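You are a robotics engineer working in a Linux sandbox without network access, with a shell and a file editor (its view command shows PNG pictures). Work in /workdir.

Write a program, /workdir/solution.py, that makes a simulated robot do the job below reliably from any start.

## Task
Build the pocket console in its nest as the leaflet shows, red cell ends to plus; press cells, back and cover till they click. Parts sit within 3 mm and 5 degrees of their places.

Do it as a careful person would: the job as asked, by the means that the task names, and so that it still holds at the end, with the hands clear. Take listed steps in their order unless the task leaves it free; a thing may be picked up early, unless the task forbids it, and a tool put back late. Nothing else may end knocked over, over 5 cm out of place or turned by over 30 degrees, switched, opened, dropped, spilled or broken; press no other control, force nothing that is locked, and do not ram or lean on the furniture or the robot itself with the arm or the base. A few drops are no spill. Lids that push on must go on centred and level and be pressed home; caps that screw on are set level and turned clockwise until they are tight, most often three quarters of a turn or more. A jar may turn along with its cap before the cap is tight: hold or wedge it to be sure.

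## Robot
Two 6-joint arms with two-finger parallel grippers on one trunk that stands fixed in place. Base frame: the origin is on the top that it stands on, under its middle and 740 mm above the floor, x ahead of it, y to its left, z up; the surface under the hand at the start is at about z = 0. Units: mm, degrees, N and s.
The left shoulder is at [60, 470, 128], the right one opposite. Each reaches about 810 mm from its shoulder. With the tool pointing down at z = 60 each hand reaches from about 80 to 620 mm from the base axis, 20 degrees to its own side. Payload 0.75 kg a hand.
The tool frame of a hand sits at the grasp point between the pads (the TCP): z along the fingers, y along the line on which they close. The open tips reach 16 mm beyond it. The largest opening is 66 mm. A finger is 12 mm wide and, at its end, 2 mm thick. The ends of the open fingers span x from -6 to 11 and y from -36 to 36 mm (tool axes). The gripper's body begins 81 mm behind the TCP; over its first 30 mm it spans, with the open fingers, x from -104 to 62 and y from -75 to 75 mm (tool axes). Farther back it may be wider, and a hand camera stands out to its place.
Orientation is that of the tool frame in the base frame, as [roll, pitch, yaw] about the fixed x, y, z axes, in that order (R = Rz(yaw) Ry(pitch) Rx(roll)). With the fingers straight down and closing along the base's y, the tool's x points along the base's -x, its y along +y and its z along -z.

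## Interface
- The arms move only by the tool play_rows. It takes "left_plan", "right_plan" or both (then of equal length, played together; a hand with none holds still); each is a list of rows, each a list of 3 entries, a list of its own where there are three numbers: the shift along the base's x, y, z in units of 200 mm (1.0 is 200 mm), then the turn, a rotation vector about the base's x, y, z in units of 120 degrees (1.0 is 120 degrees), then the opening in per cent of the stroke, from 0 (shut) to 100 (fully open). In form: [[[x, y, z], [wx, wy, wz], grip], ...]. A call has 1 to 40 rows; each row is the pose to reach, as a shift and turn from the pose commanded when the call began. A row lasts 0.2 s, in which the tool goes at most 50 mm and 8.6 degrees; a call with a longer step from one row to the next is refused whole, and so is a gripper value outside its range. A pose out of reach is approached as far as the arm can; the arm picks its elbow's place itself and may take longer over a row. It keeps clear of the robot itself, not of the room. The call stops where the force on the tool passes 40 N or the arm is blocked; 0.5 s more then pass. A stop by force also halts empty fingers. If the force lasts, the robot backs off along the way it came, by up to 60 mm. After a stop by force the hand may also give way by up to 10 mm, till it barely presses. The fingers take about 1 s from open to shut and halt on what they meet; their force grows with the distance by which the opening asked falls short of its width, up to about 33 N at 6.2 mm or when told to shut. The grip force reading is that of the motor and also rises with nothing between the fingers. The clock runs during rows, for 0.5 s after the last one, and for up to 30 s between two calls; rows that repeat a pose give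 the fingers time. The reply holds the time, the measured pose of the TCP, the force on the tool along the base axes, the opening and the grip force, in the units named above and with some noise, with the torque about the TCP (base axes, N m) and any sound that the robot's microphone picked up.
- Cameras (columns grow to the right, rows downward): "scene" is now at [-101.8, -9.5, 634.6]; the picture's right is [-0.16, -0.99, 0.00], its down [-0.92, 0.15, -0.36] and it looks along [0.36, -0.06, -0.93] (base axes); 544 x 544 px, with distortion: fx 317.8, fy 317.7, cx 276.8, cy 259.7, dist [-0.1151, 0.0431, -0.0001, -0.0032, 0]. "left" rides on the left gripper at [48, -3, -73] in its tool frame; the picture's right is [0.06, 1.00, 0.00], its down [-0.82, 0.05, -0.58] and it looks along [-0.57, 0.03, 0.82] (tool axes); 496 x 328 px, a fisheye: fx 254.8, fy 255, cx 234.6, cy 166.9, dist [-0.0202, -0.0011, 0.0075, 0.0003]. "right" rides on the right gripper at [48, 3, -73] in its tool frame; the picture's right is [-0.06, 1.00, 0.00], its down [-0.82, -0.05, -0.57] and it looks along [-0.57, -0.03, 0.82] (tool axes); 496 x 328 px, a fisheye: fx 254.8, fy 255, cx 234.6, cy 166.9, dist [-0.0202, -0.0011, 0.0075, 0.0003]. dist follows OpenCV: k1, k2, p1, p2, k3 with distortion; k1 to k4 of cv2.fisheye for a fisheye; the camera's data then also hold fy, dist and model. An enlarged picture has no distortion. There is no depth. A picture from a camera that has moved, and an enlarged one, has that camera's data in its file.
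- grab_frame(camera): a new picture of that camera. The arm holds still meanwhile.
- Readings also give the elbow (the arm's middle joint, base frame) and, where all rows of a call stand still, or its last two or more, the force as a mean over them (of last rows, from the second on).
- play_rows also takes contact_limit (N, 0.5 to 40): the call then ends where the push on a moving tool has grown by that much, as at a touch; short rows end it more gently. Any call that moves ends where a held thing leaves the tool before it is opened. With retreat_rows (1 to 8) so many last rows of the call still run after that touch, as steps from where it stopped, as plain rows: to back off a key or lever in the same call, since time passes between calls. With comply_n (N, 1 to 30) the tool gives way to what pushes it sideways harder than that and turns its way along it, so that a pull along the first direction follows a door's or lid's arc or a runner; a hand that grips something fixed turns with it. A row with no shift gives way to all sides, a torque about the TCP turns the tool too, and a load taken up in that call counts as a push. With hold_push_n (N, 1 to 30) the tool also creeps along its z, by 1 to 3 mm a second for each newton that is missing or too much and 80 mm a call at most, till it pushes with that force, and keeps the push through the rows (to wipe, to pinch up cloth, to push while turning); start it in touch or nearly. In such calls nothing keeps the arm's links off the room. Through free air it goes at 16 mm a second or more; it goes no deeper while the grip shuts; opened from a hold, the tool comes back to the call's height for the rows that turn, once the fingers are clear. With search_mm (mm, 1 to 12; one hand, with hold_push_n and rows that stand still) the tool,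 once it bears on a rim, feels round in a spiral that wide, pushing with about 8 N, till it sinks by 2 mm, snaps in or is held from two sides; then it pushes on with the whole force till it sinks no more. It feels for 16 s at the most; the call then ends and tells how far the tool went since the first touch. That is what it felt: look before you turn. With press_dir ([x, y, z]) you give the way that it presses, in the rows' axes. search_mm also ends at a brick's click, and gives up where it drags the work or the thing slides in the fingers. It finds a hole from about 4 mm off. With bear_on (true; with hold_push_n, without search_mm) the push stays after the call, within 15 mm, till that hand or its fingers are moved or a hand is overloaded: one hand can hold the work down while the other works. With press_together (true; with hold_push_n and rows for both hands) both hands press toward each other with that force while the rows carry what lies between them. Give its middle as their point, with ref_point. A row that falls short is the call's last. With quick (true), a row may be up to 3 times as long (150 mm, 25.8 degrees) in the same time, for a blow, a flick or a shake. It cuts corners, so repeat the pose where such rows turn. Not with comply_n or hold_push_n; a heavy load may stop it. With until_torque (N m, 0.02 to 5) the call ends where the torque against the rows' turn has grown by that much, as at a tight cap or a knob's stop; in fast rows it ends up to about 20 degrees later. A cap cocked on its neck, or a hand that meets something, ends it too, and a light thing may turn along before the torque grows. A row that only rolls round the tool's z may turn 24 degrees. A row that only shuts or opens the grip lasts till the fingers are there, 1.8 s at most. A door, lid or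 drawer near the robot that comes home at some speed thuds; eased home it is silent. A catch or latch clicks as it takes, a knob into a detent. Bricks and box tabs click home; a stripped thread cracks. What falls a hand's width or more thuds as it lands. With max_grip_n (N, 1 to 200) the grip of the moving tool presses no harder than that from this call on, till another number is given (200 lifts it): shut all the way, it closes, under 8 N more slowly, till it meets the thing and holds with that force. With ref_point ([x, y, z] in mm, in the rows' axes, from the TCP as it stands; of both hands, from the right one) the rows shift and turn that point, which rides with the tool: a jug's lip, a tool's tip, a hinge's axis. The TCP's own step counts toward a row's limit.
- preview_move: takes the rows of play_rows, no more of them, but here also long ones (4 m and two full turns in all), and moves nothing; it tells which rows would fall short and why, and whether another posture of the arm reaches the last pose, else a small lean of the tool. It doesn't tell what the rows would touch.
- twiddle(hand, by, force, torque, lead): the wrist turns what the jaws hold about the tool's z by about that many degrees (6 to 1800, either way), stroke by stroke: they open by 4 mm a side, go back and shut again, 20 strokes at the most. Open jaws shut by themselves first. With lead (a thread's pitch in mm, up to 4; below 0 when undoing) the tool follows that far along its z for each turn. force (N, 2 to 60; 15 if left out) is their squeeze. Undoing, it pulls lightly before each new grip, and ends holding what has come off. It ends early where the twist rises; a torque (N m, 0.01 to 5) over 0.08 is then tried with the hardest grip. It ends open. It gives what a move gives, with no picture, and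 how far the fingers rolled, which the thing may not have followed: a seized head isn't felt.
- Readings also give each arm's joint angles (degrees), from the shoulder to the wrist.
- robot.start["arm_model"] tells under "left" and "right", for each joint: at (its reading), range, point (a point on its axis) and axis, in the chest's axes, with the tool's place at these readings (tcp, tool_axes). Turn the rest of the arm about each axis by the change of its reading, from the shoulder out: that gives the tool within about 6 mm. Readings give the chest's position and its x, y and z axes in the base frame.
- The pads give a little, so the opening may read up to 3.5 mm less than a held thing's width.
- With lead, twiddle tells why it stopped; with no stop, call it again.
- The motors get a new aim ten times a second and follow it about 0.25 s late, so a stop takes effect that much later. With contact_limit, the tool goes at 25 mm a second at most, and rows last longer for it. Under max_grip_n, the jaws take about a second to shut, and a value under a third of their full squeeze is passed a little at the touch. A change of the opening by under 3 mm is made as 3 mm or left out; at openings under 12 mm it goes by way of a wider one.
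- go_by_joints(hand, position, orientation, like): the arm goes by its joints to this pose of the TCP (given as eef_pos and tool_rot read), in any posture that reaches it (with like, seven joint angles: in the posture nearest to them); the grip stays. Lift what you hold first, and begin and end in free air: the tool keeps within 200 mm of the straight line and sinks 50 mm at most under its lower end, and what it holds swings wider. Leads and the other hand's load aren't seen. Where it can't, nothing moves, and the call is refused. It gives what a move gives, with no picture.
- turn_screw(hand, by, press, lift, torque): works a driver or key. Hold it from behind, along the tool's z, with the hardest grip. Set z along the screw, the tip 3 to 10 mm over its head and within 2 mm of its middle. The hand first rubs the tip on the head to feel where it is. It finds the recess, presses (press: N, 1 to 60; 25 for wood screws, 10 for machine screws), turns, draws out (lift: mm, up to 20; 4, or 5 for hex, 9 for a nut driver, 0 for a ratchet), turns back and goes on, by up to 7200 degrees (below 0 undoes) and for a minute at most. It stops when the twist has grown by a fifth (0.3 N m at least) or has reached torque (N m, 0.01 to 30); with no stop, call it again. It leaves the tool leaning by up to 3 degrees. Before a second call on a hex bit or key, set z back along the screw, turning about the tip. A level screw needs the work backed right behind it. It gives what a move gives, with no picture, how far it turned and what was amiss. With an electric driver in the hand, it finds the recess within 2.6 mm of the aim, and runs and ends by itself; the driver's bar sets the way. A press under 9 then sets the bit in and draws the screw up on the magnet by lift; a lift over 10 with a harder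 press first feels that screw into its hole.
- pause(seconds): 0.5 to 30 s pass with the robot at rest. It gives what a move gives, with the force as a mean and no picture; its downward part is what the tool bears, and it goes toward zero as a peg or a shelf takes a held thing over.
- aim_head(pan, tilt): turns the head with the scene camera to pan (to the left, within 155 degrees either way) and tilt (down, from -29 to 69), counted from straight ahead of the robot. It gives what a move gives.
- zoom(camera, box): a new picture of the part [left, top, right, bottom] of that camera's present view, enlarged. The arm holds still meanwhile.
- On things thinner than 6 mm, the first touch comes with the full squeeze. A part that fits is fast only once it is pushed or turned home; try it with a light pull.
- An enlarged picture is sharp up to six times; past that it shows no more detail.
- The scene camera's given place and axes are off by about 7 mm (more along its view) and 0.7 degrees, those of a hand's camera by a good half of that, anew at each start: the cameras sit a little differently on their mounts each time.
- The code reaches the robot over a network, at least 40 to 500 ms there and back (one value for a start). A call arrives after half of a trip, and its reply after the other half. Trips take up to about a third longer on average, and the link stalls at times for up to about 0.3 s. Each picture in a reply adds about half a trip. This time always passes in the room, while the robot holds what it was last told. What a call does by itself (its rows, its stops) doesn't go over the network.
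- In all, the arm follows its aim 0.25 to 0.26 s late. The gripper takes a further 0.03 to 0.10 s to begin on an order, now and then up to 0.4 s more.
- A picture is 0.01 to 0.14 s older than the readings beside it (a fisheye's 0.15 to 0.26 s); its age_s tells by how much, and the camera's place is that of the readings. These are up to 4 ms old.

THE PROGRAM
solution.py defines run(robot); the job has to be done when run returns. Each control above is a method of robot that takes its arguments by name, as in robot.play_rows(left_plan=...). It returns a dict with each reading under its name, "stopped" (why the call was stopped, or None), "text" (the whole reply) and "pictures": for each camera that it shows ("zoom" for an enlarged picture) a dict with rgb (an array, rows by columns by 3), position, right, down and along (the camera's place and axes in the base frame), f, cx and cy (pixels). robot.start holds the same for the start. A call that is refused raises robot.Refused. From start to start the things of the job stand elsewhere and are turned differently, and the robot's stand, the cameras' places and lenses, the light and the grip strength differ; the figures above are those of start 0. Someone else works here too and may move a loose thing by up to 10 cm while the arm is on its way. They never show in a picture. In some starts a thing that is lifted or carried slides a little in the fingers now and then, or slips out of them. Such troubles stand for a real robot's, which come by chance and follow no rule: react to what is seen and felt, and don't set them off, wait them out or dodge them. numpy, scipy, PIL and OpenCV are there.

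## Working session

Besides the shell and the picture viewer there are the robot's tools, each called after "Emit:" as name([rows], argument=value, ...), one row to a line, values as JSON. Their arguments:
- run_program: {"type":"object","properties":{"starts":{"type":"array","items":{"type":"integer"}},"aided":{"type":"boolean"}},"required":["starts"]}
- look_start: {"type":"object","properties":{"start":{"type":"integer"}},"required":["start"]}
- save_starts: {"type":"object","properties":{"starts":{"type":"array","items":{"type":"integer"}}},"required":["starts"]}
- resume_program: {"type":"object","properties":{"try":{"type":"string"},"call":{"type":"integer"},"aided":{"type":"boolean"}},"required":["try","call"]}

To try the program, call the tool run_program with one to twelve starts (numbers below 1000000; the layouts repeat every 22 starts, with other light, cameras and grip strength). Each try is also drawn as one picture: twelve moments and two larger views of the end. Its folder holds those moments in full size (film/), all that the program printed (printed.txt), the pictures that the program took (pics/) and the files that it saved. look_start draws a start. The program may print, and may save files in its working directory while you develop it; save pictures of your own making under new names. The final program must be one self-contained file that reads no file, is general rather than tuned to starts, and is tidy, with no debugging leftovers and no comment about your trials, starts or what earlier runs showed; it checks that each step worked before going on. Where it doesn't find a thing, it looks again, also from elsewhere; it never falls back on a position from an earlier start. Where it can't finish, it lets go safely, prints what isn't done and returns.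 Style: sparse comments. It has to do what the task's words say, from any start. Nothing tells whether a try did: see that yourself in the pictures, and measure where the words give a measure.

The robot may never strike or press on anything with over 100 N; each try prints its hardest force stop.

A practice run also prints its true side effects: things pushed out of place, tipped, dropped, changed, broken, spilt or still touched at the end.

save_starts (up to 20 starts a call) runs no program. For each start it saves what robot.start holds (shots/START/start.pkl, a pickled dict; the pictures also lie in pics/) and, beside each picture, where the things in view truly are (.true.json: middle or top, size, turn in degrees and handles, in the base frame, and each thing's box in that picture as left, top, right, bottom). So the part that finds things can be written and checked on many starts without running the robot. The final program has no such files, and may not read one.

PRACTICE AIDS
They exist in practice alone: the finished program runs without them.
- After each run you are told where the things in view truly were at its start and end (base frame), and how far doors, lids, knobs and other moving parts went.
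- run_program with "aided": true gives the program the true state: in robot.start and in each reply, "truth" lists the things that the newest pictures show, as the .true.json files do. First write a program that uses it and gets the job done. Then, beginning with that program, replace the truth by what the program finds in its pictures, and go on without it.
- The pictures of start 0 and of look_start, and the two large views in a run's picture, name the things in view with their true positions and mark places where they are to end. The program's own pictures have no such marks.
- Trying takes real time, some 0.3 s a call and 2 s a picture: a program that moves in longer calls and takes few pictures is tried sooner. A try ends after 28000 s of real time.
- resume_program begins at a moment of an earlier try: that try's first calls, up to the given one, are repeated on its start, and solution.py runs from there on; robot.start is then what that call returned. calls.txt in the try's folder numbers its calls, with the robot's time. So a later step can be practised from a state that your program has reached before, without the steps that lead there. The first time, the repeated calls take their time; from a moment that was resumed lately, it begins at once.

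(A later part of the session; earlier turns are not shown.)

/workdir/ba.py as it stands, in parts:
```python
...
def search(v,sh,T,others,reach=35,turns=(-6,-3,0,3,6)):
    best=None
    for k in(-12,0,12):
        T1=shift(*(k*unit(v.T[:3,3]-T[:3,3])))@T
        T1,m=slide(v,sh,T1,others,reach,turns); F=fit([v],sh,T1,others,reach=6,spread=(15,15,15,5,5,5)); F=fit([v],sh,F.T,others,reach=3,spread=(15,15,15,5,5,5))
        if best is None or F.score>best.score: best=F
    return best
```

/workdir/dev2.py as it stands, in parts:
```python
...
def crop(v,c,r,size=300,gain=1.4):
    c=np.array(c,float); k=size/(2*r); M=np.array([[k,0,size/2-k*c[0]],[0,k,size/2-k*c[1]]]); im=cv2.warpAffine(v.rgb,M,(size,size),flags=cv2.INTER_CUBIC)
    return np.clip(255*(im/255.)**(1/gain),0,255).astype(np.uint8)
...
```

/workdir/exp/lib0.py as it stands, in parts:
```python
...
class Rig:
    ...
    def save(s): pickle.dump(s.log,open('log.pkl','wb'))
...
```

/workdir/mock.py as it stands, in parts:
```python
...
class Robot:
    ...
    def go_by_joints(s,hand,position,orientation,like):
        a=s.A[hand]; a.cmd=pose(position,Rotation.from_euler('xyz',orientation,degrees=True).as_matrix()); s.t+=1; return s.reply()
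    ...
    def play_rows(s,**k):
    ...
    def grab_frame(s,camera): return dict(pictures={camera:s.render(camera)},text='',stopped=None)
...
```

Emit:
resume_program(try="033_start187", call=1436, aided=true)

```text
start 187: the program ran to its end; ended at 1764 s after 6 calls; force stops 0; side effects: none; picture: runs/034_start187/film.png
truly, at the start (base frame, mm): screen module middle [192.0, -169.0, 14.0], turned -90.0 degrees; small speaker middle [43.0, -121.0, 9.0], turned 129.0 degrees; cross keycap middle [92.0, -317.0, 11.0], turned -175.0 degrees; round orange keycap middle [77.0, -130.0, 10.0], turned -17.0 degrees; round teal keycap middle [58.0, -207.0, 10.0], turned 64.0 degrees; shoulder keycap middle [90.0, -181.0, 15.0], turned -90.0 degrees; shoulder keycap middle [90.0, -245.0, 15.0], turned -90.0 degrees; round contact pad middle [194.0, -275.0, 13.0], turned -90.0 degrees; oval contact pad middle [138.0, -273.0, 13.0], turned -90.0 degrees; console main board middle [145.0, 248.0, 20.0], turned -95.0 degrees; small cell middle [83.0, 207.0, 14.0], turned -95.0 degrees; small cell middle [51.0, 210.0, 14.0], turned -95.0 degrees; console back middle [219.0, 242.0, 12.0], turned -95.0 degrees; battery cover middle [75.0, 300.0, 15.0], turned -95.0 degrees; pocket console leaflet middle [414.0, -60.0, 133.0], turned -92.0 degrees; console face middle [170.0, 20.0, 29.0], turned -90.0 degrees
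truly, at the end (base frame, mm): screen module middle [170.0, 21.0, 26.0], turned -90.0 degrees; cross keycap middle [167.0, -29.0, 23.0], turned 0.0 degrees; shoulder keycap middle [198.0, -32.0, 27.0], turned -90.0 degrees; round contact pad middle [166.0, -30.0, 29.0], turned -91.0 degrees; console main board middle [170.0, 21.0, 38.0], turned -89.0 degrees; console back middle [170.0, 21.0, 42.0], turned -91.0 degrees; battery cover middle [170.0, 21.0, 51.0], turned -90.0 degrees; key tray middle [140.0, -215.0, 15.0], turned -90.0 degrees; console face middle [170.0, 20.0, 29.0], turned -90.0 degrees; assembly nest middle [170.0, 20.0, 13.0], turned -90.0 degrees; board tray middle [143.0, 249.0, 15.0], turned -95.0 degrees; pocket console leaflet middle [414.0, -60.0, 133.0], turned -92.0 degrees; yellow cloth middle [289.0, 537.0, 16.0], its own corners [[265.0, 605.0, 1.0], [214.0, 522.0, 1.0], [344.0, 417.0, 1.0], [384.0, 595.0, 1.0]], 34% lying open; orange t-shirt middle [299.0, -480.0, 30.0], its own corners (two of the hem, then the upper outer ends) [[221.0, -459.0, 2.0], [288.0, -509.0, 5.0], [286.0, -565.0, 1.0], [243.0, -391.0, 1.0]], the middle of its top edge [396.0, -505.0, 9.0], 18% lying open; teal handheld middle [220.0, 710.0, 9.0], turned 0.0 degrees
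refused it found no way there; nothing moved
{'name': 'screen module', 'centre': [170.0, 21.0, 26.0], 'size': [50.0, 40.0, 7.0], 'yaw': -90.0, 'tilt': 0, 'foot_top_z': [22.0, 29.0]}
{'name': 'console main board', 'centre': [170.0, 21.0, 38.0], 'size': [134.0, 48.0, 11.0], 'yaw': -89.0, 'tilt': 0, 'foot_top_z': [33.0, 44.0]}
{'name': 'console back', 'centre': [170.0, 21.0, 42.0], 'size': [144.0, 58.0, 17.0], 'yaw': -91.0, 'tilt': 0, 'foot_top_z': [33.0, 50.0]}
{'name': 'battery cover', 'centre': [170.0, 21.0, 51.0], 'size': [57.0, 47.0, 7.0], 'yaw': -90.0, 'tilt': 0, 'foot_top_z': [48.0, 55.0]}
{'name': 'console face', 'centre': [170.0, 20.0, 29.0], 'size': [144.0, 58.0, 17.0], 'yaw': -90.0, 'tilt': 0, 'foot_top_z': [20.0, 37.0]}
{'name': 'assembly nest', 'centre': [170.0, 20.0, 13.0], 'size': [184.0, 96.0, 25.0], 'yaw': -90.0, 'tilt': 0, 'foot_top_z': [0.0, 25.0]}
{'name': 'cross keycap', 'centre': [167.0, -29.0, 23.0], 'size': [25.0, 25.0, 11.0], 'yaw': 0.0, 'tilt': 0, 'foot_top_z': [17.0, 28.0]}
{'name': 'shoulder keycap', 'centre': [198.0, -32.0, 27.0], 'size': [26.0, 8.0, 9.0], 'yaw': -90.0, 'tilt': 0, 'foot_top_z': [22.0, 32.0]}
{'name': 'round contact pad', 'centre': [166.0, -30.0, 29.0], 'size': [24.0, 24.0, 6.0], 'yaw': -91.0, 'tilt': 0, 'foot_top_z': [26.0, 32.0]}
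```

```bash
cd /workdir && cat src/*.py > solution.py && md5sum solution.py && ls runs/034_start187/pics/*.png | sed 's/.*\///' | sort -n | tail -5; ls runs/034_start187
```

```text
fbbab3771f6e07bfd092a8beab6b7dee  solution.py
1505_scene.png
1508_right.png
1509_zoom.png
calls.txt
film
film.png
pics
printed.txt
solution.py
```

```bash
cd /workdir && for r in runs/032_* runs/02[5-7]_*; do [ -f $r/say.txt ] && echo "$r: $(grep 'SITS back' $r/say.txt | sed 's/.*SITS back//' | tr '\n' '|' | cut -c1-200)"; done | head -60
```

```text
runs/032_start100:  [0.7 1.7] [ 0.4 -0.5  1.7 -0.   0.1 -0.1] 0.96 | [0.2 0.6] [ 0.2 -0.1  0.6 -0.1  0.2 -0.1] 0.98 C|
runs/032_start102:  [0.7 1.2] [ 0.5 -0.5  1.2 -0.2  0.2  0.1] 0.96 | [1.  0.3] [ 0.8 -0.6  0.1 -0.1  0.   0.4] 0.98 C|
runs/032_start108:  [0.4 1.2] [ 0.4 -0.2  1.2 -0.  -0.1 -0.3] 0.97 | [0.7 0.1] [ 0.4  0.5 -0.  -0.  -0.   0.2] 0.98 C|
runs/032_start130:  [0.4 1.6] [ 0.3  0.1  1.6  0.1 -0.3 -0.2] 0.93 | [0.3 0.3] [ 0.3 -0.1  0.3  0.  -0.2  0.2] 0.97 C|
runs/032_start152:  [0.6 1.2] [ 0.3  0.6  1.2  0.2 -0.1  0.3] 0.96 | [0.3 0.3] [ 0.2  0.2 -0.6  0.1 -0.2  0.5] 0.97 C|
runs/032_start174:  [0.4 1.4] [ 0.4  0.1  1.4  0.  -0.2  0. ] 0.94 | [0.4 0.3] [ 0.4  0.   0.3  0.1 -0.1  0.1] 0.96 C|
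runs/032_start86:  [0.9 1.6] [ 0.8 -0.5  1.6  0.  -0.   0.1] 0.96 | [0.6 0.5] [ 0.6 -0.1  0.5 -0.  -0.2  0.1] 0.98 C|
runs/032_start88:  [0.7 1.8] [ 0.7  0.   1.8  0.  -0.1  0.1] 0.95 | [0.7 0.7] [ 0.4  0.5  0.7  0.2 -0.   0.3] 0.96 C|
runs/032_start89:  [0.8 0.2] [ 0.6 -0.5 -0.  -0.4  0.  -0. ] 0.96 C|
runs/032_start91:  [0.6 1.4] [ 0.6  0.1  1.4  0.2 -0.2  0. ] 0.93 | [0.5 1.1] [ 0.5 -0.1  1.1  0.2 -0.2 -0.1] 0.92 C|
runs/032_start97:  [0.8 1.8] [ 0.6  0.5  1.8  0.3 -0.3  0.1] 0.89 | [0.7 0.2] [ 0.5  0.5  0.1 -0.1 -0.4  0. ] 0.92 C|
runs/032_start98:  [1.1 2. ] [ 0.6 -1.   2.  -0.1 -0.  -0.2] 0.94 | [0.8 0.4] [ 0.5 -0.7  0.4 -0.   0.1  0.1] 0.96 C|
runs/025_start30:  [1.2 1.2] [ 0.5 -1.1  1.2 -0.4 -0.  -0.3] 0.95 | [1.  0.4] [ 0.7 -0.7  0.4 -0.4  0.   0.1] 0.98 C|
runs/025_start41:  [1.  1.2] [ 0.9 -0.5  1.2  0.2 -0.5  0.1] 0.87 | [0.6 0.5] [ 0.6  0.2  0.4  0.2 -0.5  0.4] 0.9 C|
runs/025_start44:  [2.3 0.9] [ 1.9 -1.2  0.9 -0.5 -0.1  0.2] 0.95 | [2.  1.1] [ 1.9 -0.7  1.1 -0.4 -0.1  0.3] 0.95 | [1.7 1.2] [ 1.7 -0.   1.2 -0.3 -0.1  0. ] 0.91 | [2.1 1.9] [ 1.6  1.2  1.9 -0.7 -0.  -0. ] 0.96 | [1.
runs/025_start45:  [0.7 1.7] [ 0.5 -0.4  1.7 -0.  -0.  -0.1] 0.91 | [0.6 0.8] [ 0.5 -0.3  0.8  0.1  0.1  0. ] 0.92 C|
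runs/025_start46: 
runs/025_start48:  [0.4 1.8] [ 0.4  0.   1.8  0.   0.1 -0. ] 0.9 | [0.5 0.3] [ 0.3  0.3  0.3 -0.   0.1  0. ] 0.94 C|
runs/025_start50:  [0.6 1.7] [ 0.6  0.2  1.7  0.  -0.3 -0.2] 0.88 | [0.9 0.5] [ 0.9  0.4  0.3  0.  -0.4 -0.6] 0.93 C|
runs/025_start51:  [0.8 1.5] [ 0.5 -0.6  1.5  0.2 -0.4  0.4] 0.96 | [0.7 0.6] [ 0.6 -0.2  0.6  0.3 -0.4  0.4] 0.98 C|
runs/025_start54:  [1.2 1.8] [ 0.9 -0.8  1.8 -0.3 -0.  -0.1] 0.95 | [0.7 0.5] [ 0.5 -0.4  0.5 -0.5 -0.   0.1] 0.95 C|
runs/025_start55:  [0.4 2.3] [ 0.4  0.   2.3 -0.1  0.2 -0.1] 0.87 | [0.5 1.1] [ 0.4  0.4  1.1 -0.1  0.1 -0.4] 0.88 C|
runs/025_start56:  [0.9 1.2] [ 0.7 -0.6  1.2 -0.2 -0.2  0. ] 0.92 | [1.3 0.3] [ 0.8 -1.   0.3 -0.   0.   0.4] 0.93 C|
runs/025_start57:  [0.7 1.6] [ 0.6  0.4  1.6  0.1 -0.2 -0.1] 0.86 | [0.6 0.1] [ 0.5 -0.3  0.  -0.1 -0.1 -0. ] 0.91 C|
runs/027_start47:  [0.3 1.4] [ 0.3 -0.1  1.4  0.1 -0.2 -0.2] 0.97 | [0.6 0.3] [ 0.5 -0.2  0.3  0.1 -0.3 -0.2] 0.97 C|
runs/027_start49:  [0.5 1.1] [ 0.5 -0.1  1.1  0.1 -0.1  0. ] 0.92 | [0.6 0.2] [ 0.6 -0.3 -0.2  0.1 -0.1  0.2] 0.95 C|
runs/027_start52:  [0.6 2.3] [ 0.6  0.2  2.3 -0.1  0.2  0.3] 0.96 | [0.6 0.8] [ 0.6  0.1  0.8 -0.3  0.   0.4] 0.97 C|
runs/027_start53:  [0.9 1.7] [ 0.8 -0.4  1.7 -0.  -0.3 -0. ] 0.96 | [0.8 0.4] [ 0.6 -0.5  0.4 -0.1 -0.   0.1] 0.98 C|
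runs/027_start58:  [1.5 1.1] [ 1.1 -1.   1.1 -0.2 -0.   0.1] 0.95 | [1.5 0.3] [ 1.3 -0.7  0.3 -0.1  0.   0.1] 0.97 C|
runs/027_start59:  [0.9 1.5] [ 0.9  0.1  1.5  0.2 -0.6  0.3] 0.96 | [0.8 0.6] [ 0.7  0.2  0.6  0.2 -0.5  0.4] 0.98 C|
runs/027_start60:  [1.6 1.2] [ 0.9 -1.3  1.2 -0.5  0.3 -0.2] 0.95 | [1.2 0.2] [ 1.1 -0.6 -0.  -0.3  0.   0.1] 0.98 C|
runs/027_start61:  [1.  1.5] [ 0.7 -0.7  1.5  0.3 -0.5  0.2] 0.96 | [0.8 0.4] [ 0.5 -0.6  0.4  0.1 -0.3  0.2] 0.98 C|
runs/027_start62:  [0.6 1.6] [ 0.6 -0.2  1.6  0.2 -0.   0.2] 0.96 | [0.7 0.4] [ 0.7 -0.2  0.4 -0.1 -0.1  0.2] 0.98 C|
runs/027_start63:  [0.9 1.2] [ 0.8 -0.3  1.2  0.3 -0.3 -0.1] 0.96 | [0.8 0.5] [ 0.7  0.3  0.5  0.4 -0.3  0.1] 0.97 C|
runs/027_start66:  [1.1 0.4] [ 0.9 -0.6 -0.3 -0.4 -0.6  0. ] 0.97 C|
runs/027_start68:  [0.7 1.9] [ 0.5  0.5  1.9  0.1 -0.1 -0. ] 0.97 | [0.5 0.8] [ 0.5  0.1  0.8  0.  -0.2 -0.1] 0.97 C|
```

```bash
cd /workdir && python - <<'EOF'
for r,n in (('033_start187',150),('033_start176',150),('033_start189',150)):
    L=[l.split() for l in open(f'runs/{r}/calls.txt')]
    L=L[-n:]
    out=[];t0=float(L[0][1])
    for l in L[1:]:
        t=float(l[1]); k={'play_rows':'','zoom':'Z','grab_frame':'G','preview_move':'p'}.get(l[3],l[3])
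        out.append(f'{k}' + (f'[{l[0]}]' if k=='Z' else '') if k else f'{t-t0:.1f}'); t0=t
    print(r,' '.join(out)); print()
EOF
```

```text
033_start187 G 1.4 1.3 1.2 1.1 1.2 1.2 1.2 1.2 1.5 1.2 1.2 1.1 1.6 p 2.1 1.0 G Z[1306] p 2.7 1.0 G Z[1311] p 2.1 1.2 1.2 1.2 1.2 1.2 1.2 1.2 1.2 1.1 1.2 1.3 1.4 1.3 1.8 p 2.4 1.0 G Z[1332] p 2.7 0.9 G Z[1337] p p 3.6 0.9 G Z[1343] 1.7 1.2 1.2 1.1 1.2 1.2 1.2 1.1 1.2 1.2 1.1 1.2 1.2 1.7 1.0 Z[1359] 1.3 1.2 1.2 1.7 1.0 Z[1365] p 6.4 1.0 G Z[1370] p 1.5 1.2 1.0 0.9 G Z[1377] 1.4 1.2 1.1 1.2 1.2 1.3 1.4 1.2 1.1 1.2 1.2 1.2 1.5 1.2 1.2 1.2 1.5 p 1.9 1.0 0.9 G Z[1400] p 2.9 0.9 G Z[1405] p 2.2 1.1 1.2 1.2 1.2 1.1 1.2 1.2 1.1 1.4 1.2 1.1 1.2 1.4 1.4 1.3 1.3 1.8 p 2.0 0.9 G Z[1429] p 2.7 1.0 G Z[1434] p 5.2

033_start176 1.4 2.6 1.4 1.4 1.4 1.4 1.4 1.5 1.4 1.8 p 2.5 1.2 G Z[1546] p 3.4 1.2 G Z[1551] p 2.6 1.4 1.3 1.4 1.4 1.3 1.5 1.4 1.4 1.4 1.3 1.5 1.5 1.6 1.6 2.0 p 2.5 1.2 G Z[1573] p 3.6 1.2 G Z[1578] p p 3.7 1.2 G Z[1584] 2.0 1.4 1.3 1.4 1.4 1.4 1.4 1.4 1.5 1.3 1.5 1.8 1.2 Z[1598] 1.7 1.4 1.3 2.0 1.2 Z[1604] p 6.4 1.1 G Z[1609] p 1.7 1.4 1.4 1.4 1.4 1.4 1.2 1.2 G Z[1620] 1.7 1.3 1.5 1.4 1.4 1.5 1.4 1.4 1.4 1.4 1.4 2.6 1.4 1.4 1.3 1.4 1.8 p 2.4 1.2 G Z[1642] p 3.2 1.2 G Z[1647] p 2.6 1.4 1.4 1.3 1.4 1.4 1.4 1.4 1.5 1.4 1.4 1.3 1.4 1.6 1.6 1.5 1.6 1.6 1.9 p 2.4 1.1 1.2 G Z[1673] p 3.2 1.1 G Z[1678] p 3.9

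033_start189 p 3.1 1.0 0.8 G G 1.2 1.1 1.0 1.1 1.0 1.1 1.1 1.0 1.0 1.1 1.1 1.0 1.1 1.5 1.0 1.1 1.4 p 2.3 0.8 G Z[1126] p 3.0 0.8 G Z[1131] p 2.2 1.1 1.1 1.0 1.1 1.1 1.0 1.1 1.1 1.0 1.1 1.0 1.3 1.2 1.3 1.6 p 2.2 0.8 G Z[1153] p 3.0 0.9 G Z[1158] p p 3.6 0.9 G Z[1164] 1.5 1.1 1.1 1.1 1.0 1.1 1.1 1.0 1.7 0.8 Z[1175] 1.2 1.1 1.0 1.7 0.8 Z[1181] p 6.5 0.8 G Z[1186] p 1.6 1.0 1.1 1.1 1.0 1.1 1.1 0.8 G Z[1197] 1.2 1.1 1.0 1.1 1.1 1.0 1.1 1.0 1.1 1.4 1.1 1.5 p 2.1 0.8 G Z[1214] p 2.8 0.9 G Z[1219] p 2.2 1.1 1.0 1.1 1.1 1.1 1.0 1.1 1.0 1.1 1.0 1.3 1.2 1.3 1.6 p 2.0 0.8 G Z[1240] p 2.8 0.9 G Z[1245] p 3.6
```

View /workdir/runs/034_start187/pics/1509_zoom.png

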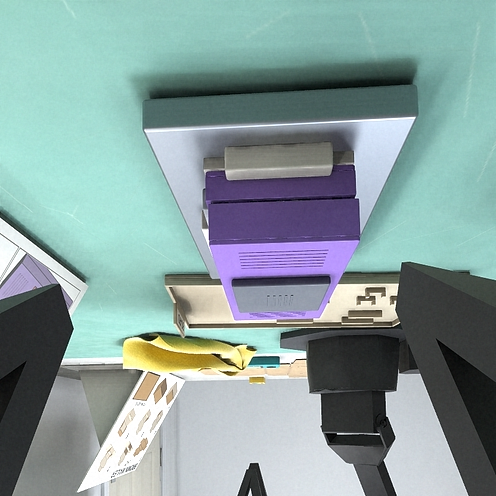

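```bash
cd /workdir && for s in 89 91 86; do echo "== $s"; awk '/choose_grasp left back/{f=1} f' runs/032_start$s/say.txt | grep -v "obs\|DRIFT\|align\|WALL\|EXTRA" | cut -c1-130 | head -42; done
```

```text
== 89
1237+0  #224   choose_grasp left back [0] -> (grip57.8/10 <0.0 0.0 8.0 l180> 66)
1245+3  #226   creep <212.0 221.7 18.6 l180> [3] -> None [ 0.03 -0.04  0.04] [ 0.3  0.1 -0.1]
1248+4  #226   guide <211.9 221.7 12.6 l180> [4] -> 0.47 [-0.18 -0.32 -0.47] [ 0.2  0.1 -0.1]
     in hand #227 True [0.97, 0.97] [-0.08 -0.15 -0.    0.09 -0.18  0.06] at [-0.34 -0.15  0.16] hold z 0.16 w 57.2
1255+4  #227   guide <212.5 221.9 18.1 l180> [4] -> -0.17 [-0.65  0.15 -0.17] [-0.8 -0.5 -0. ]
1237+24 #227  pick left back [18] -> None
     in hand #228 True [0.99, 0.99] [ 0.04  0.08  0.02  0.04 -0.   -0.09] at [-0.3  -0.07  0.18] hold z 0.16 w 57.2
     in hand #231 True [0.94, 0.94] [ 0.03 -0.1  -0.01 -0.06  0.07 -0.01] at [-0.27 -0.16  0.17] hold z 0.16 w 57.2
1278+2  #231   creep <170.2 -29.9 46.8 l180> [2] -> None [-0.03 -0.62 -0.46] [0.  0.  0.1]
     in hand #233 True [0.87, 0.88] [-0.16  0.07 -0.05  0.47 -0.2   0.08] at [-0.43 -0.09  0.12] hold z 0.16 w 57.2
1282+6  #233   creep <170.1 -29.8 45.8 l179> [5] -> None [-0.11  0.02  0.14] [ 0.1 -0.4  0.2]
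     TEXT heard: snap
1288+7  #233   guide <170.1 -29.8 40.8 l179> [7] -> 0.46 [ 0.31  0.54 -0.46] [ 0.4 -0.4  0.1]
1296+4  #233    creep <170.8 -29.8 47.2 l180> [4] -> None [-0.24  0.25  0.1 ] [-0.4  0.1 -0. ]
1295+7  #233   let_go left face [6] -> None
1262+40 #233  seat left <0.0 0.0 31.8 l0> [27] -> None
1310    #237   SITS back [0.8 0.2] [ 0.6 -0.5 -0.  -0.4  0.  -0. ] 0.96 C
1237+73 #237 attempt back [50] -> True
1237+73 #237fit_in back [50] -> None
1310+0  #237   choose_grasp left cover [0] -> (grip46.4/5.7 <0.0 0.0 4.4 l180> 54)
1317+2  #239   creep <67.2 276.2 23.0 l180> [2] -> None [ 0.18 -0.41 -0.57] [-0.1 -0.1  0.3]
1319+7  #239   guide <67.2 276.2 17.0 l180> [7] -> -0.21 [-0.37 -0.87  0.21] [-0.2 -0.1  0.2]
     in hand #240 True [0.84, 0.85] [ 0.33 -0.05  0.23  0.13  0.24 -0.03] at [-0.66 -0.04  0.92] hold z 0.68 w 46.1
1329+3  #240   guide <67.4 277.1 21.8 l180> [3] -> -0.47 [-0.27  0.58 -0.47] [-1.   0.   0.1]
1310+24 #240  pick left cover [18] -> None
     in hand #241 True [0.83, 0.84] [ 0.02  0.02  0.01 -0.03 -0.1  -0.  ] at [-0.63 -0.02  0.93] hold z 0.68 w 46.1
     in hand #243 True [0.8, 0.79] [ 0.02 -0.04 -0.03  0.09 -0.11  0.01] at [-0.61 -0.06  0.9 ] hold z 0.68 w 46.1
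1345+4  #243   creep <170.1 -30.0 56.6 l180> [4] -> None [ 0.14 -0.56 -0.81] [0.2 0.2 0.2]
     in hand #245 True [0.85, 0.85] [-0.06  0.01 -0.02  0.04  0.21  0.03] at [-0.67 -0.06  0.87] hold z 0.68 w 46.1
1350+4  #245   creep <169.8 -29.8 55.6 l180> [3] -> None [-0.11  0.2  -0.47] [-0.1  0.1  0.2]
1354+8  #245   guide <169.8 -29.8 50.5 l180> [8] -> 2.28 [ 0.    0.49 -2.28] [0.2 0.1 0.2]
1364+2  #245    creep <170.0 -29.8 59.0 l180> [2] -> None [-0.21  0.95 -0.69] [-0.2 -0.1 -0. ]
1362+5  #245   let_go left face [4] -> None
1335+32 #245  seat left <0.6 -0.6 45.4 l0> [23] -> None
1374    #249   SITS cover [0.4 2.1] [ 0.3 -0.3  2.1  0.  -0.  -0.1] 0.93 
1377+3  #249   creep <170.0 -30.8 57.7 l180> [3] -> None [-0.4  -0.29 -0.21] [-0.1 -0.2 -0. ]
1381+6  #249   guide <170.0 -30.8 52.2 l180> [6] -> 3.71 [-0.4  -0.37 -3.71] [-0.  -0.2  0.1]
     push [-0.16  0.32  0.01  0.11 -0.19 -0.  ] z 55.9 f [-3.  17.1  1. ] False
     push [-0.    0.03 -0.1   0.1   0.    0.  ] z 55.8 f [-0.2  2.8 10.5] False
     push [-0.09  0.03 -0.1   0.1   0.   -0.1 ] z 55.7 f [-4.6 16.7 11.3] False
     push [-0.01 -0.23 -0.1  -0.1  -0.    0.1 ] z 55.6 f [ 1.6 -6.5 23.9] False
     TEXT heard: snap
== 91
1501+0  #253   choose_grasp left back [0] -> (grip57.8/10 <0.0 0.0 8.0 l180> 66)
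1509+4  #255   creep <233.8 203.7 18.4 l180> [4] -> None [-0.04 -0.11 -0.34] [0.1 0.1 0. ]
1514+7  #255   guide <233.8 203.7 12.4 l180> [6] -> -0.07 [-0.66  0.43  0.07] [0.2 0.2 0. ]
     in hand #256 True [0.94, 0.95] [ 0.07 -0.2  -0.15  0.16  0.12  0.07] at [ 0.66 -0.2  -0.53] hold z -0.38 w 57.3
1523+5  #256   guide <234.3 203.2 17.3 l180> [4] -> 0.31 [-0.22  0.17  0.31] [-0.9 -0.4 -0. ]
1501+28 #256  pick left back [20] -> None
     in hand #257 True [0.98, 0.98] [ 0.11  0.06  0.01 -0.26  0.3  -0.01] at [ 0.77 -0.13 -0.52] hold z -0.38 w 57.3
     in hand #260 True [0.95, 0.94] [ 0.02 -0.07  0.    0.42 -0.06 -0.03] at [ 0.79 -0.2  -0.52] hold z -0.38 w 57.3
1548+2  #260   creep <169.2 -31.3 45.2 l179> [2] -> None [ 0.15 -0.12 -0.49] [-0.4  0.  -0.1]
     in hand #262 True [0.91, 0.91] [-0.15  0.02  0.03 -0.18  0.16  0.05] at [ 0.64 -0.18 -0.49] hold z -0.38 w 57.3
1551+16 #262   creep <169.2 -31.3 44.2 l179> [14] -> None [-0.07  0.02  0.4 ] [-0.5  0.2 -0. ]
1568+9  #262   guide <169.2 -31.3 39.2 l179> [8] -> 1.01 [ 0.3   0.26 -1.01] [ 0.1  0.3 -0. ]
1579+4  #262    creep <169.0 -31.3 47.2 l179> [4] -> None [ 0.01  0.14 -0.08] [-0.6 -0.2 -0. ]
1577+8  #262   let_go left face [6] -> None
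1530+54 #262  seat left <0.0 0.0 31.8 l0> [37] -> None
1593    #266   SITS back [0.6 1.4] [ 0.6  0.1  1.4  0.2 -0.2  0. ] 0.93 
1596+4  #266   creep <169.3 -30.8 52.0 l180> [4] -> None [-0.51 -0.24 -0.64] [ 0.2 -0.1  0.1]
1601+8  #266   guide <169.3 -30.8 46.0 l180> [7] -> 3.74 [-0.49  0.73 -3.74] [ 0.1 -0.1  0.1]
     push [0. 0. 0. 0. 0. 0.] z 49.74 f [-2.3  7.8  8.2] False
     TEXT heard: snap
     push [-0.09  0.43 -0.9   0.1  -0.    0.  ] z 48.83 f [ 2.2 -5.3 19.2] True
     push [ 0.02 -0.    0.   -0.   -0.1  -0.  ] z 48.83 f [-1.2  3.7 19.7] True
1593+21 #266  press left back [16] -> None
1622    #270   SITS back [0.5 1.1] [ 0.5 -0.1  1.1  0.2 -0.2 -0.1] 0.92 C
1501+121#270 attempt back [82] -> True
1501+121#270fit_in back [82] -> None
1622+0  #270   choose_grasp left cover [0] -> (grip46.4/5.7 <0.0 0.0 4.4 l180> 54)
1630+3  #272   creep <82.2 233.0 22.5 l180> [3] -> None [-0.11  0.16 -0.76] [ 0.4 -0.1 -0.1]
1633+6  #272   guide <82.2 233.0 16.5 l180> [5] -> -0.35 [0.63 0.15 0.35] [ 0.7 -0.1 -0. ]
     in hand #273 True [0.81, 0.85] [ 0.02 -0.06  0.08 -0.    0.23 -0.13] at [ 0.08 -0.06  0.52] hold z 0.45 w 45.9
1642+5  #273   guide <81.6 232.8 21.1 l179> [4] -> -0.48 [-0.08 -0.44 -0.48] [-1.3 -0.   0. ]
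1622+26 #273  pick left cover [18] -> None
     in hand #274 True [0.82, 0.81] [ 0.04  0.02  0.03 -0.03 -0.12 -0.01] at [ 0.12 -0.04  0.55] hold z 0.45 w 45.9
     in hand #276 True [0.82, 0.82] [-0.15 -0.    0.01  0.02  0.23 -0.04] at [-0.03 -0.04  0.56] hold z 0.45 w 45.9
1660+3  #276   creep <169.1 -30.4 55.3 l179> [3] -> None [ 0.14 -0.66  0.64] [-0.2 -0.1 -0.1]
     in hand #278 True [0.85, 0.84] [ 0.1  -0.   -0.03  0.1  -0.24  0.09] at [ 0.07 -0.04  0.53] hold z 0.45 w 45.9
1665+2  #278   creep <169.0 -30.5 54.3 l179> [1] -> None [-0.19  0.1  -0.74] [ 0.2 -0.1 -0. ]
1666+9  #278   guide <169.0 -30.5 49.2 l179> [8] -> 1.47 [-0.33  0.55 -1.47] [ 0.9 -0.  -0. ]
1678+2  #278    creep <169.5 -30.7 57.7 l178> [2] -> None [-0.16  0.49  2.22] [-0.7 -0.1  0. ]
1675+6  #278   let_go left face [4] -> None
1649+32 #278  seat left <0.6 -0.1 45.5 l0> [22] -> None
1689    #282   SITS cover [0.5 1.9] [ 0.5 -0.2  1.9  0.3 -0.1  0.2] 0.95 
== 86
2050+0  #268   choose_grasp left back [0] -> (grip57.8/10 <0.0 0.0 8.0 l180> 66)
2060+3  #270   creep <214.6 182.1 18.3 l180> [2] -> None [ 0.05 -0.57 -0.  ] [0.1 0.1 0.1]
2063+5  #270   guide <214.6 182.1 12.3 l180> [4] -> 0.15 [ 0.   -0.29 -0.15] [-0.1 -0.1  0.1]
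     in hand #271 True [0.94, 0.95] [-0.17 -0.22 -0.17 -0.15 -0.13  0.1 ] at [ 1.02 -0.22 -0.28] hold z -0.11 w 57.2
2072+6  #271   guide <215.2 180.9 17.5 l180> [4] -> -0.27 [ 0.43  0.05 -0.27] [-0.9 -0.6  0. ]
2050+29 #271  pick left back [16] -> None
     in hand #272 True [0.97, 0.98] [ 0.03  0.04  0.05  0.21  0.   -0.01] at [ 1.05 -0.18 -0.24] hold z -0.11 w 57.2
     in hand #275 True [0.99, 0.99] [ 0.03 -0.03  6.37  0.43 -0.41 -0.06] at [ 1.08 -0.21  6.14] hold z 6.13 w 57.2
2100+3  #275   creep <171.9 -28.3 52.4 l179> [2] -> None [ 0.15 -0.4   0.23] [0. 0. 0.]
     in hand #277 True [0.96, 0.95] [-0.03 -0.01  0.05 -0.44  0.03  0.02] at [ 1.05 -0.22  6.19] hold z 6.13 w 57.2
2109+10 #277   creep <171.9 -28.3 51.5 l180> [7] -> None [-0.21 -0.14 -0.02] [-0.2  0.3 -0.1]
2119+12 #277   guide <171.9 -28.3 46.5 l180> [9] -> 1.00 [-0.15  0.91 -1.  ] [ 0.5  0.4 -0.1]
2133+5  #277    creep <172.0 -28.6 53.7 l179> [4] -> None [-0.26  0.32 -0.07] [-0.5 -0.1  0. ]
2131+9  #277   let_go left face [6] -> None
2080+59 #277  seat left <0.0 0.0 31.8 l0> [34] -> None
2150    #281   SITS back [0.9 1.6] [ 0.8 -0.5  1.6  0.  -0.   0.1] 0.96 
2154+5  #281   creep <172.1 -27.6 52.6 l180> [4] -> None [-0.19 -0.48  0.59] [ 0.6 -0.1  0.1]
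2160+9  #281   guide <172.1 -27.6 46.6 l180> [7] -> 3.88 [-0.22 -0.64 -3.88] [0.8 0.  0.1]
     push [-0.13 -0.01 -0.   -0.01  0.1  -0.  ] z 50.5 f [0.7 1.7 9.3] False
     push [-0.24  0.23 -0.18  0.12 -0.19  0.11] z 50.32 f [-0.1  6.7 10.8] False
     TEXT heard: snap
     push [-0.1   0.03 -1.18  0.1   0.01 -0.  ] z 49.14 f [ 3.4 -8.4 23.5] True
2150+26 #281  press left back [16] -> None
2186    #285   SITS back [0.6 0.5] [ 0.6 -0.1  0.5 -0.  -0.2  0.1] 0.98 C
2050+136#285 attempt back [75] -> True
2050+136#285fit_in back [75] -> None
2186+0  #285   choose_grasp left cover [0] -> (grip46.4/5.7 <0.0 0.0 4.4 l180> 54)
2196+4  #287   creep <66.4 227.0 22.6 l180> [3] -> None [ 0.38  0.04 -0.02] [ 0.4 -0.2 -0.1]
2200+5  #287   guide <66.4 227.0 16.6 l180> [4] -> 0.53 [ 0.07  0.37 -0.53] [-0.2 -0.2 -0.1]
     in hand #288 True [0.91, 0.93] [-0.39 -0.01 -0.05 -0.05 -0.03  0.01] at [ 0.49 -0.    1.47] hold z 1.52 w 46.0
2208+6  #288   guide <66.6 226.0 22.2 l180> [4] -> -0.41 [-0.07  1.04 -0.41] [-0.8 -0.1  0. ]
2186+30 #288  pick left cover [17] -> None
     in hand #289 True [0.94, 0.95] [-0.    0.01  0.01 -0.01 -0.09 -0.02] at [0.49 0.   1.48] hold z 1.52 w 46.0
     in hand #291 True [0.88, 0.88] [-0.   -0.01 -0.01 -0.08 -0.17 -0.01] at [ 0.49 -0.    1.47] hold z 1.52 w 46.0
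2230+4  #291   creep <171.7 -27.4 56.8 l180> [3] -> None [ 0.09 -0.38  0.58] [-0.3 -0.   0. ]
     in hand #293 True [0.91, 0.91] [-0.05  0.01  0.    0.18  0.2   0.04] at [0.44 0.01 1.47] hold z 1.52 w 46.0
2236+6  #293   creep <171.7 -27.4 55.8 l180> [3] -> None [ 0.23 -0.09  0.49] [-0.3 -0.2  0.1]
2242+11 #293   guide <171.7 -27.4 50.7 l180> [8] -> 1.79 [-0.2   0.77 -1.79] [ 0.5 -0.1  0.1]
2254+4  #293    creep <171.6 -27.2 57.8 l180> [3] -> None [-0.08  0.46  2.36] [-0.3 -0.   0.1]
2252+7  #293   let_go left face [5] -> None
2217+42 #293  seat left <0.6 -0.1 45.5 l0> [24] -> None
2270    #297   SITS cover [0.6 2. ] [ 0.5 -0.3  2.   0.2 -0.   0.1] 0.94 
```

```bash
cd /workdir && ls runs/033_start189/pics/*.png | sed 's/.*\///' | sort -n | tail -26 | tr '\n' ' '; python - <<'EOF'
from PIL import Image, ImageDraw
import glob,re
rows=[]
for r in ('033_start187','033_start176','033_start189'):
    fs=sorted(glob.glob(f'runs/{r}/pics/*_zoom.png'),key=lambda f:int(re.search(r'(\d+)_zoom',f)[1]))
    rows.append(fs[-13:])
    print(r,[f.split('/')[-1] for f in fs[-13:]])
M=Image.new('RGB',(1500,3*330))
for j,fs in enumerate(rows):
    for i,f in enumerate((fs[0],fs[2])) if j==9 else enumerate((fs[-12],fs[-10])):
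        im=Image.open(f).convert('RGB').crop((150,0,400,110)).resize((750,330),Image.LANCZOS)
        ImageDraw.Draw(im).text((4,4),f,fill=(255,255,0)); M.paste(im,(750*i,330*j))
M.save('v/seam.png')
EOF
```

```text
1161_left.png 1162_left.png 1184_left.png 1185_zoom.png 1189_left.png 1190_zoom.png 1211_left.png 1212_zoom.png 1216_left.png 1217_zoom.png 1222_left.png 1223_zoom.png 1234_zoom.png 1240_zoom.png 1245_left.png 1246_zoom.png 1256_left.png 1257_zoom.png 1273_left.png 1274_zoom.png 1278_left.png 1279_zoom.png 1299_left.png 1300_zoom.png 1304_left.png 1305_zoom.png 033_start187 ['1369_zoom.png', '1374_zoom.png', '1396_zoom.png', '1401_zoom.png', '1407_zoom.png', '1423_zoom.png', '1429_zoom.png', '1434_zoom.png', '1441_zoom.png', '1464_zoom.png', '1470_zoom.png', '1494_zoom.png', '1499_zoom.png']
033_start176 ['1614_zoom.png', '1619_zoom.png', '1641_zoom.png', '1646_zoom.png', '1652_zoom.png', '1666_zoom.png', '1672_zoom.png', '1678_zoom.png', '1689_zoom.png', '1711_zoom.png', '1716_zoom.png', '1742_zoom.png', '1747_zoom.png']
033_start189 ['1185_zoom.png', '1190_zoom.png', '1212_zoom.png', '1217_zoom.png', '1223_zoom.png', '1234_zoom.png', '1240_zoom.png', '1246_zoom.png', '1257_zoom.png', '1274_zoom.png', '1279_zoom.png', '1300_zoom.png', '1305_zoom.png']
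```

View /workdir/v/seam.png

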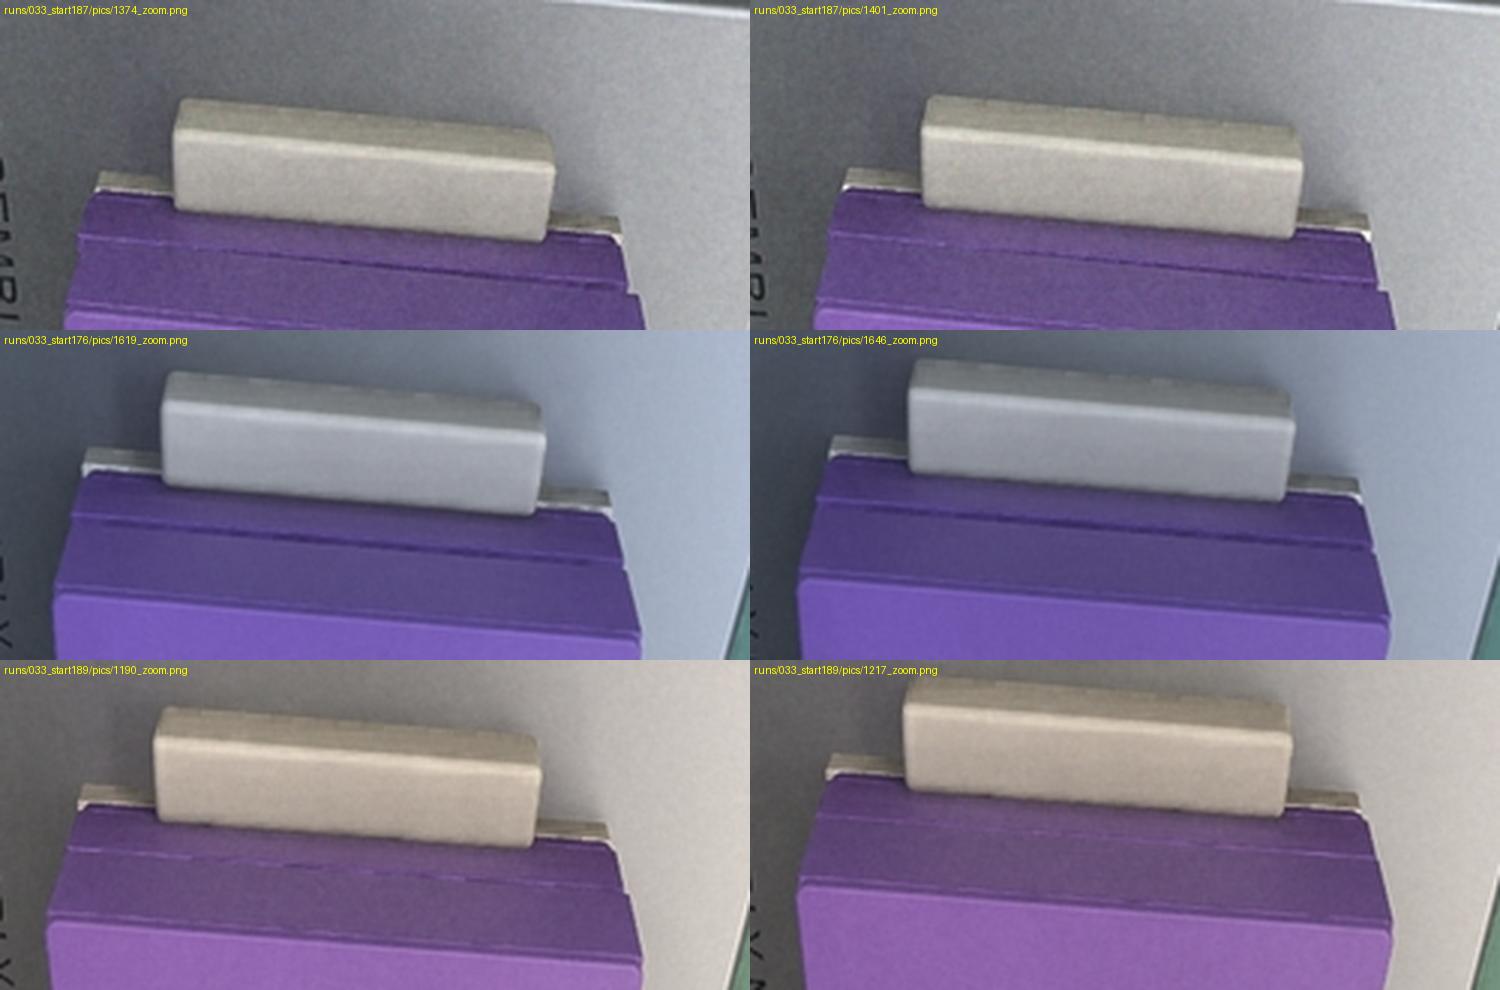

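```bash
cd /workdir && cat > exp/peek2.py <<'EOF'


def run(robot):
    def show(tag):
        t = robot.grab_frame(camera='scene').get('truth') or []
        print(tag, [(e['name'][-5:], e['centre'], e['tilt'], e['foot_top_z']) for e in t if e['name'] in ('console back', 'battery cover')])
    y0 = 20
    r = robot.go_by_joints(hand='left', position=[170, y0 + 48, 110], orientation=[180, 0, 180])
    r = robot.play_rows(left_plan=[[[0, 0, -0.15], [0, 0, 0], 35]] * 3)
    for f in (4, 8, 12, 16, 20, 25, 30):
        r = robot.play_rows(left_plan=[[[0, 0, 0], [0, 0, 0], 35]] * 12, hold_push_n=f)
        print(f, r['left_eef_pos'], r['left_ft_force'], r.get('heard'), r['stopped'])
    robot.play_rows(left_plan=[[[0, 0, 0.2], [0, 0, 0], 35], [[0, 0.2, 0.3], [0, 0, 0], 35], [[0, 0.4, 0.4], [0, 0, 0], 35], [[0, 0.6, 0.4], [0, 0, 0], 35], [[0, 0.8, 0.4], [0, 0, 0], 35]])
    show('end')
EOF
cp exp/peek2.py solution.py
```

```text
(no output)
```

Emit:
resume_program(try="033_start187", call=1436, aided=true)

```text
start 187: the program ran to its end; ended at 1786 s after 11 calls; force stops 0; side effects: none; picture: runs/035_start187/film.png
truly, at the start (base frame, mm): screen module middle [192.0, -169.0, 14.0], turned -90.0 degrees; small speaker middle [43.0, -121.0, 9.0], turned 129.0 degrees; cross keycap middle [92.0, -317.0, 11.0], turned -175.0 degrees; round orange keycap middle [77.0, -130.0, 10.0], turned -17.0 degrees; round teal keycap middle [58.0, -207.0, 10.0], turned 64.0 degrees; shoulder keycap middle [90.0, -181.0, 15.0], turned -90.0 degrees; shoulder keycap middle [90.0, -245.0, 15.0], turned -90.0 degrees; round contact pad middle [194.0, -275.0, 13.0], turned -90.0 degrees; oval contact pad middle [138.0, -273.0, 13.0], turned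 -90.0 degrees; console main board middle [145.0, 248.0, 20.0], turned -95.0 degrees; small cell middle [83.0, 207.0, 14.0], turned -95.0 degrees; small cell middle [51.0, 210.0, 14.0], turned -95.0 degrees; console back middle [219.0, 242.0, 12.0], turned -95.0 degrees; battery cover middle [75.0, 300.0, 15.0], turned -95.0 degrees; pocket console leaflet middle [414.0, -60.0, 133.0], turned -92.0 degrees; console face middle [170.0, 20.0, 29.0], turned -90.0 degrees
truly, at the end (base frame, mm): shoulder keycap middle [198.0, -32.0, 27.0], turned -89.0 degrees; console back middle [170.0, 20.0, 42.0], turned -90.0 degrees; battery cover middle [170.0, 20.0, 52.0], turned -90.0 degrees; board tray middle [143.0, 249.0, 15.0], turned -95.0 degrees; console face middle [170.0, 20.0, 29.0], turned -90.0 degrees; key tray middle [140.0, -215.0, 15.0], turned -90.0 degrees; assembly nest middle [170.0, 20.0, 13.0], turned -90.0 degrees; orange t-shirt middle [299.0, -480.0, 30.0], its own corners (two of the hem, then the upper outer ends) [[221.0, -459.0, 2.0], [288.0, -509.0, 5.0], [286.0, -565.0, 1.0], [243.0, -391.0, 1.0]], the middle of its top edge [396.0, -505.0, 9.0], 18% lying open; pocket console leaflet middle [414.0, -60.0, 133.0], turned -92.0 degrees; yellow cloth middle [289.0, 537.0, 16.0], its own corners [[265.0, 605.0, 1.0], [214.0, 522.0, 1.0], [344.0, 417.0, 1.0], [384.0, 595.0, 1.0]], 34% lying open
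4 [169.5, 67.8, 73.2] [1.0, -1.8, 9.0] None None
8 [169.6, 67.4, 73.0] [-0.3, -0.8, 14.1] None None
12 [169.7, 67.0, 73.1] [0.4, -2.8, 15.7] None None
16 [169.7, 66.4, 72.1] [0.4, 1.7, 20.7] snap None
20 [169.8, 66.2, 72.0] [-1.0, -1.0, 25.6] None None
25 [169.9, 65.9, 71.9] [-0.6, 3.9, 31.0] None None
30 [169.9, 65.6, 71.8] [-1.8, 6.9, 36.4] None None
end [(' back', [170.0, 20.0, 42.0], 0, [33.0, 51.0]), ('cover', [170.0, 20.0, 52.0], 0, [48.0, 55.0])]
```

```bash
cd /workdir && cat src/*.py > solution.py
```

```text
(no output)
```

```bash
cd /workdir && cat > exp/peek2.py <<'EOF'


def run(robot):
    seen = {}
    def show(tag, r, cam='left'):
        t = robot.grab_frame(camera=cam).get('truth') or []
        for e in t:
            if 'centre' in e and abs(e['centre'][0] - 170) < 40 and abs(e['centre'][1] - 20) < 80: seen[e['name'], round(e['centre'][1] / 30)] = e
        print(tag, r['left_eef_pos'][2], r['left_ft_force'][2], r.get('heard'), [(e['centre'], e['tilt'], e['foot_top_z']) for e in t if e['name'] in ('console back',)])
    y0 = 20
    r = robot.go_by_joints(hand='left', position=[170, y0 + 45, 110], orientation=[180, 0, 180])
    r = robot.play_rows(left_plan=[[[0, 0, -0.15], [0, 0, 0], 35]] * 3); show('over', r)
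    for f in (4, 12, 18, 25):
        r = robot.play_rows(left_plan=[[[0, 0, 0], [0, 0, 0], 35]] * 12, hold_push_n=f, bear_on=True); show(f, r)
    for k in range(12):
        r = robot.play_rows(left_plan=[[[0, 0, 0.012], [0, 0, 0], 35]] * 3); show('up', r)
    r = robot.play_rows(left_plan=[[[0, 0, 0.2], [0, 0, 0], 35]] * 2); show('off', r)
    for pos, ori in (([250, y0 + 120, 100], [-130, 0, 140]), ([170, y0 + 150, 90], [180, -45, 90]), ([260, y0 + 50, 110], [180, -30, 0])):
        try:
            r = robot.go_by_joints(hand='left', position=pos, orientation=ori); show('look', r)
        except robot.Refused as e:
            print('refused')
    for e in seen.values():
        print(e['name'], e['centre'], e['yaw'], e['tilt'], e['foot_top_z'])
EOF
cp exp/peek2.py solution.py
```

```text
(no output)
```

Emit:
resume_program(try="033_start187", call=1436, aided=true)

```text
start 187: the program ran to its end; ended at 1806 s after 43 calls; force stops 0; side effects: none; picture: runs/036_start187/film.png
truly, at the start (base frame, mm): screen module middle [192.0, -169.0, 14.0], turned -90.0 degrees; small speaker middle [43.0, -121.0, 9.0], turned 129.0 degrees; cross keycap middle [92.0, -317.0, 11.0], turned -175.0 degrees; round orange keycap middle [77.0, -130.0, 10.0], turned -17.0 degrees; round teal keycap middle [58.0, -207.0, 10.0], turned 64.0 degrees; shoulder keycap middle [90.0, -181.0, 15.0], turned -90.0 degrees; shoulder keycap middle [90.0, -245.0, 15.0], turned -90.0 degrees; round contact pad middle [194.0, -275.0, 13.0], turned -90.0 degrees; oval contact pad middle [138.0, -273.0, 13.0], turned -90.0 degrees; console main board middle [145.0, 248.0, 20.0], turned -95.0 degrees; small cell middle [83.0, 207.0, 14.0], turned -95.0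 degrees; small cell middle [51.0, 210.0, 14.0], turned -95.0 degrees; console back middle [219.0, 242.0, 12.0], turned -95.0 degrees; battery cover middle [75.0, 300.0, 15.0], turned -95.0 degrees; pocket console leaflet middle [414.0, -60.0, 133.0], turned -92.0 degrees; console face middle [170.0, 20.0, 29.0], turned -90.0 degrees
truly, at the end (base frame, mm): shoulder keycap middle [196.0, 72.0, 29.0], turned -89.0 degrees; shoulder keycap middle [198.0, -32.0, 27.0], turned -90.0 degrees; console back middle [170.0, 21.0, 42.0], turned -91.0 degrees; battery cover middle [170.0, 21.0, 51.0], turned -90.0 degrees; console face middle [170.0, 20.0, 29.0], turned -90.0 degrees; assembly nest middle [170.0, 20.0, 13.0], turned -90.0 degrees; pocket console leaflet middle [414.0, -60.0, 133.0], turned -92.0 degrees; key tray middle [140.0, -215.0, 15.0], turned -90.0 degrees; orange t-shirt middle [299.0, -480.0, 30.0], its own corners (two of the hem, then the upper outer ends) [[221.0, -459.0, 2.0], [288.0, -509.0, 5.0], [286.0, -565.0, 1.0], [243.0, -391.0, 1.0]], the middle of its top edge [396.0, -505.0, 9.0], 18% lying open; board tray middle [143.0, 249.0, 15.0], turned -95.0 degrees
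over 78.9 4.5 None [([170.0, 21.0, 42.0], 0, [33.0, 50.0])]
4 73.4 10.8 None [([170.0, 20.0, 41.0], 0, [33.0, 50.0])]
12 73.0 15.8 None [([170.0, 20.0, 41.0], 0, [33.0, 50.0])]
18 72.2 23.1 snap [([170.0, 19.0, 40.0], 1, [31.0, 49.0])]
25 72.0 29.2 None [([170.0, 19.0, 40.0], 1, [31.0, 49.0])]
up 72.1 25.1 None [([170.0, 19.0, 40.0], 1, [31.0, 49.0])]
up 72.1 22.1 None [([170.0, 19.0, 40.0], 1, [31.0, 49.0])]
up 72.1 18.2 None [([170.0, 19.0, 40.0], 0, [32.0, 49.0])]
up 72.1 11.3 None [([170.0, 19.0, 40.0], 0, [32.0, 49.0])]
up 72.2 6.8 None [([170.0, 19.0, 40.0], 0, [32.0, 49.0])]
up 72.3 4.4 None [([170.0, 19.0, 40.0], 0, [32.0, 49.0])]
up 72.7 6.1 pop [([170.0, 20.0, 41.0], 0, [33.0, 50.0])]
up 73.5 4.5 None [([170.0, 21.0, 42.0], 0, [33.0, 50.0])]
up 73.9 0.1 None [([170.0, 21.0, 42.0], 0, [33.0, 50.0])]
up 74.2 -1.1 None [([170.0, 21.0, 42.0], 0, [33.0, 50.0])]
up 74.1 -2.9 None [([170.0, 21.0, 42.0], 0, [33.0, 50.0])]
up 75.5 -3.5 None [([170.0, 21.0, 42.0], 0, [33.0, 50.0])]
off 104.2 -7.8 None [([170.0, 21.0, 42.0], 0, [33.0, 50.0])]
look 87.2 -4.0 None [([170.0, 21.0, 42.0], 0, [33.0, 50.0])]
look 85.9 0.1 None [([170.0, 21.0, 42.0], 0, [33.0, 50.0])]
look 92.0 -2.2 None [([170.0, 21.0, 42.0], 0, [33.0, 50.0])]
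shoulder keycap [198.0, -32.0, 27.0] -90.0 0 [22.0, 32.0]
console back [170.0, 21.0, 42.0] -91.0 0 [33.0, 50.0]
battery cover [170.0, 21.0, 51.0] -90.0 0 [48.0, 55.0]
console face [170.0, 20.0, 29.0] -90.0 0 [20.0, 37.0]
assembly nest [170.0, 20.0, 13.0] -90.0 0 [0.0, 25.0]
shoulder keycap [196.0, 72.0, 29.0] -89.0 29 [23.0, 36.0]
```

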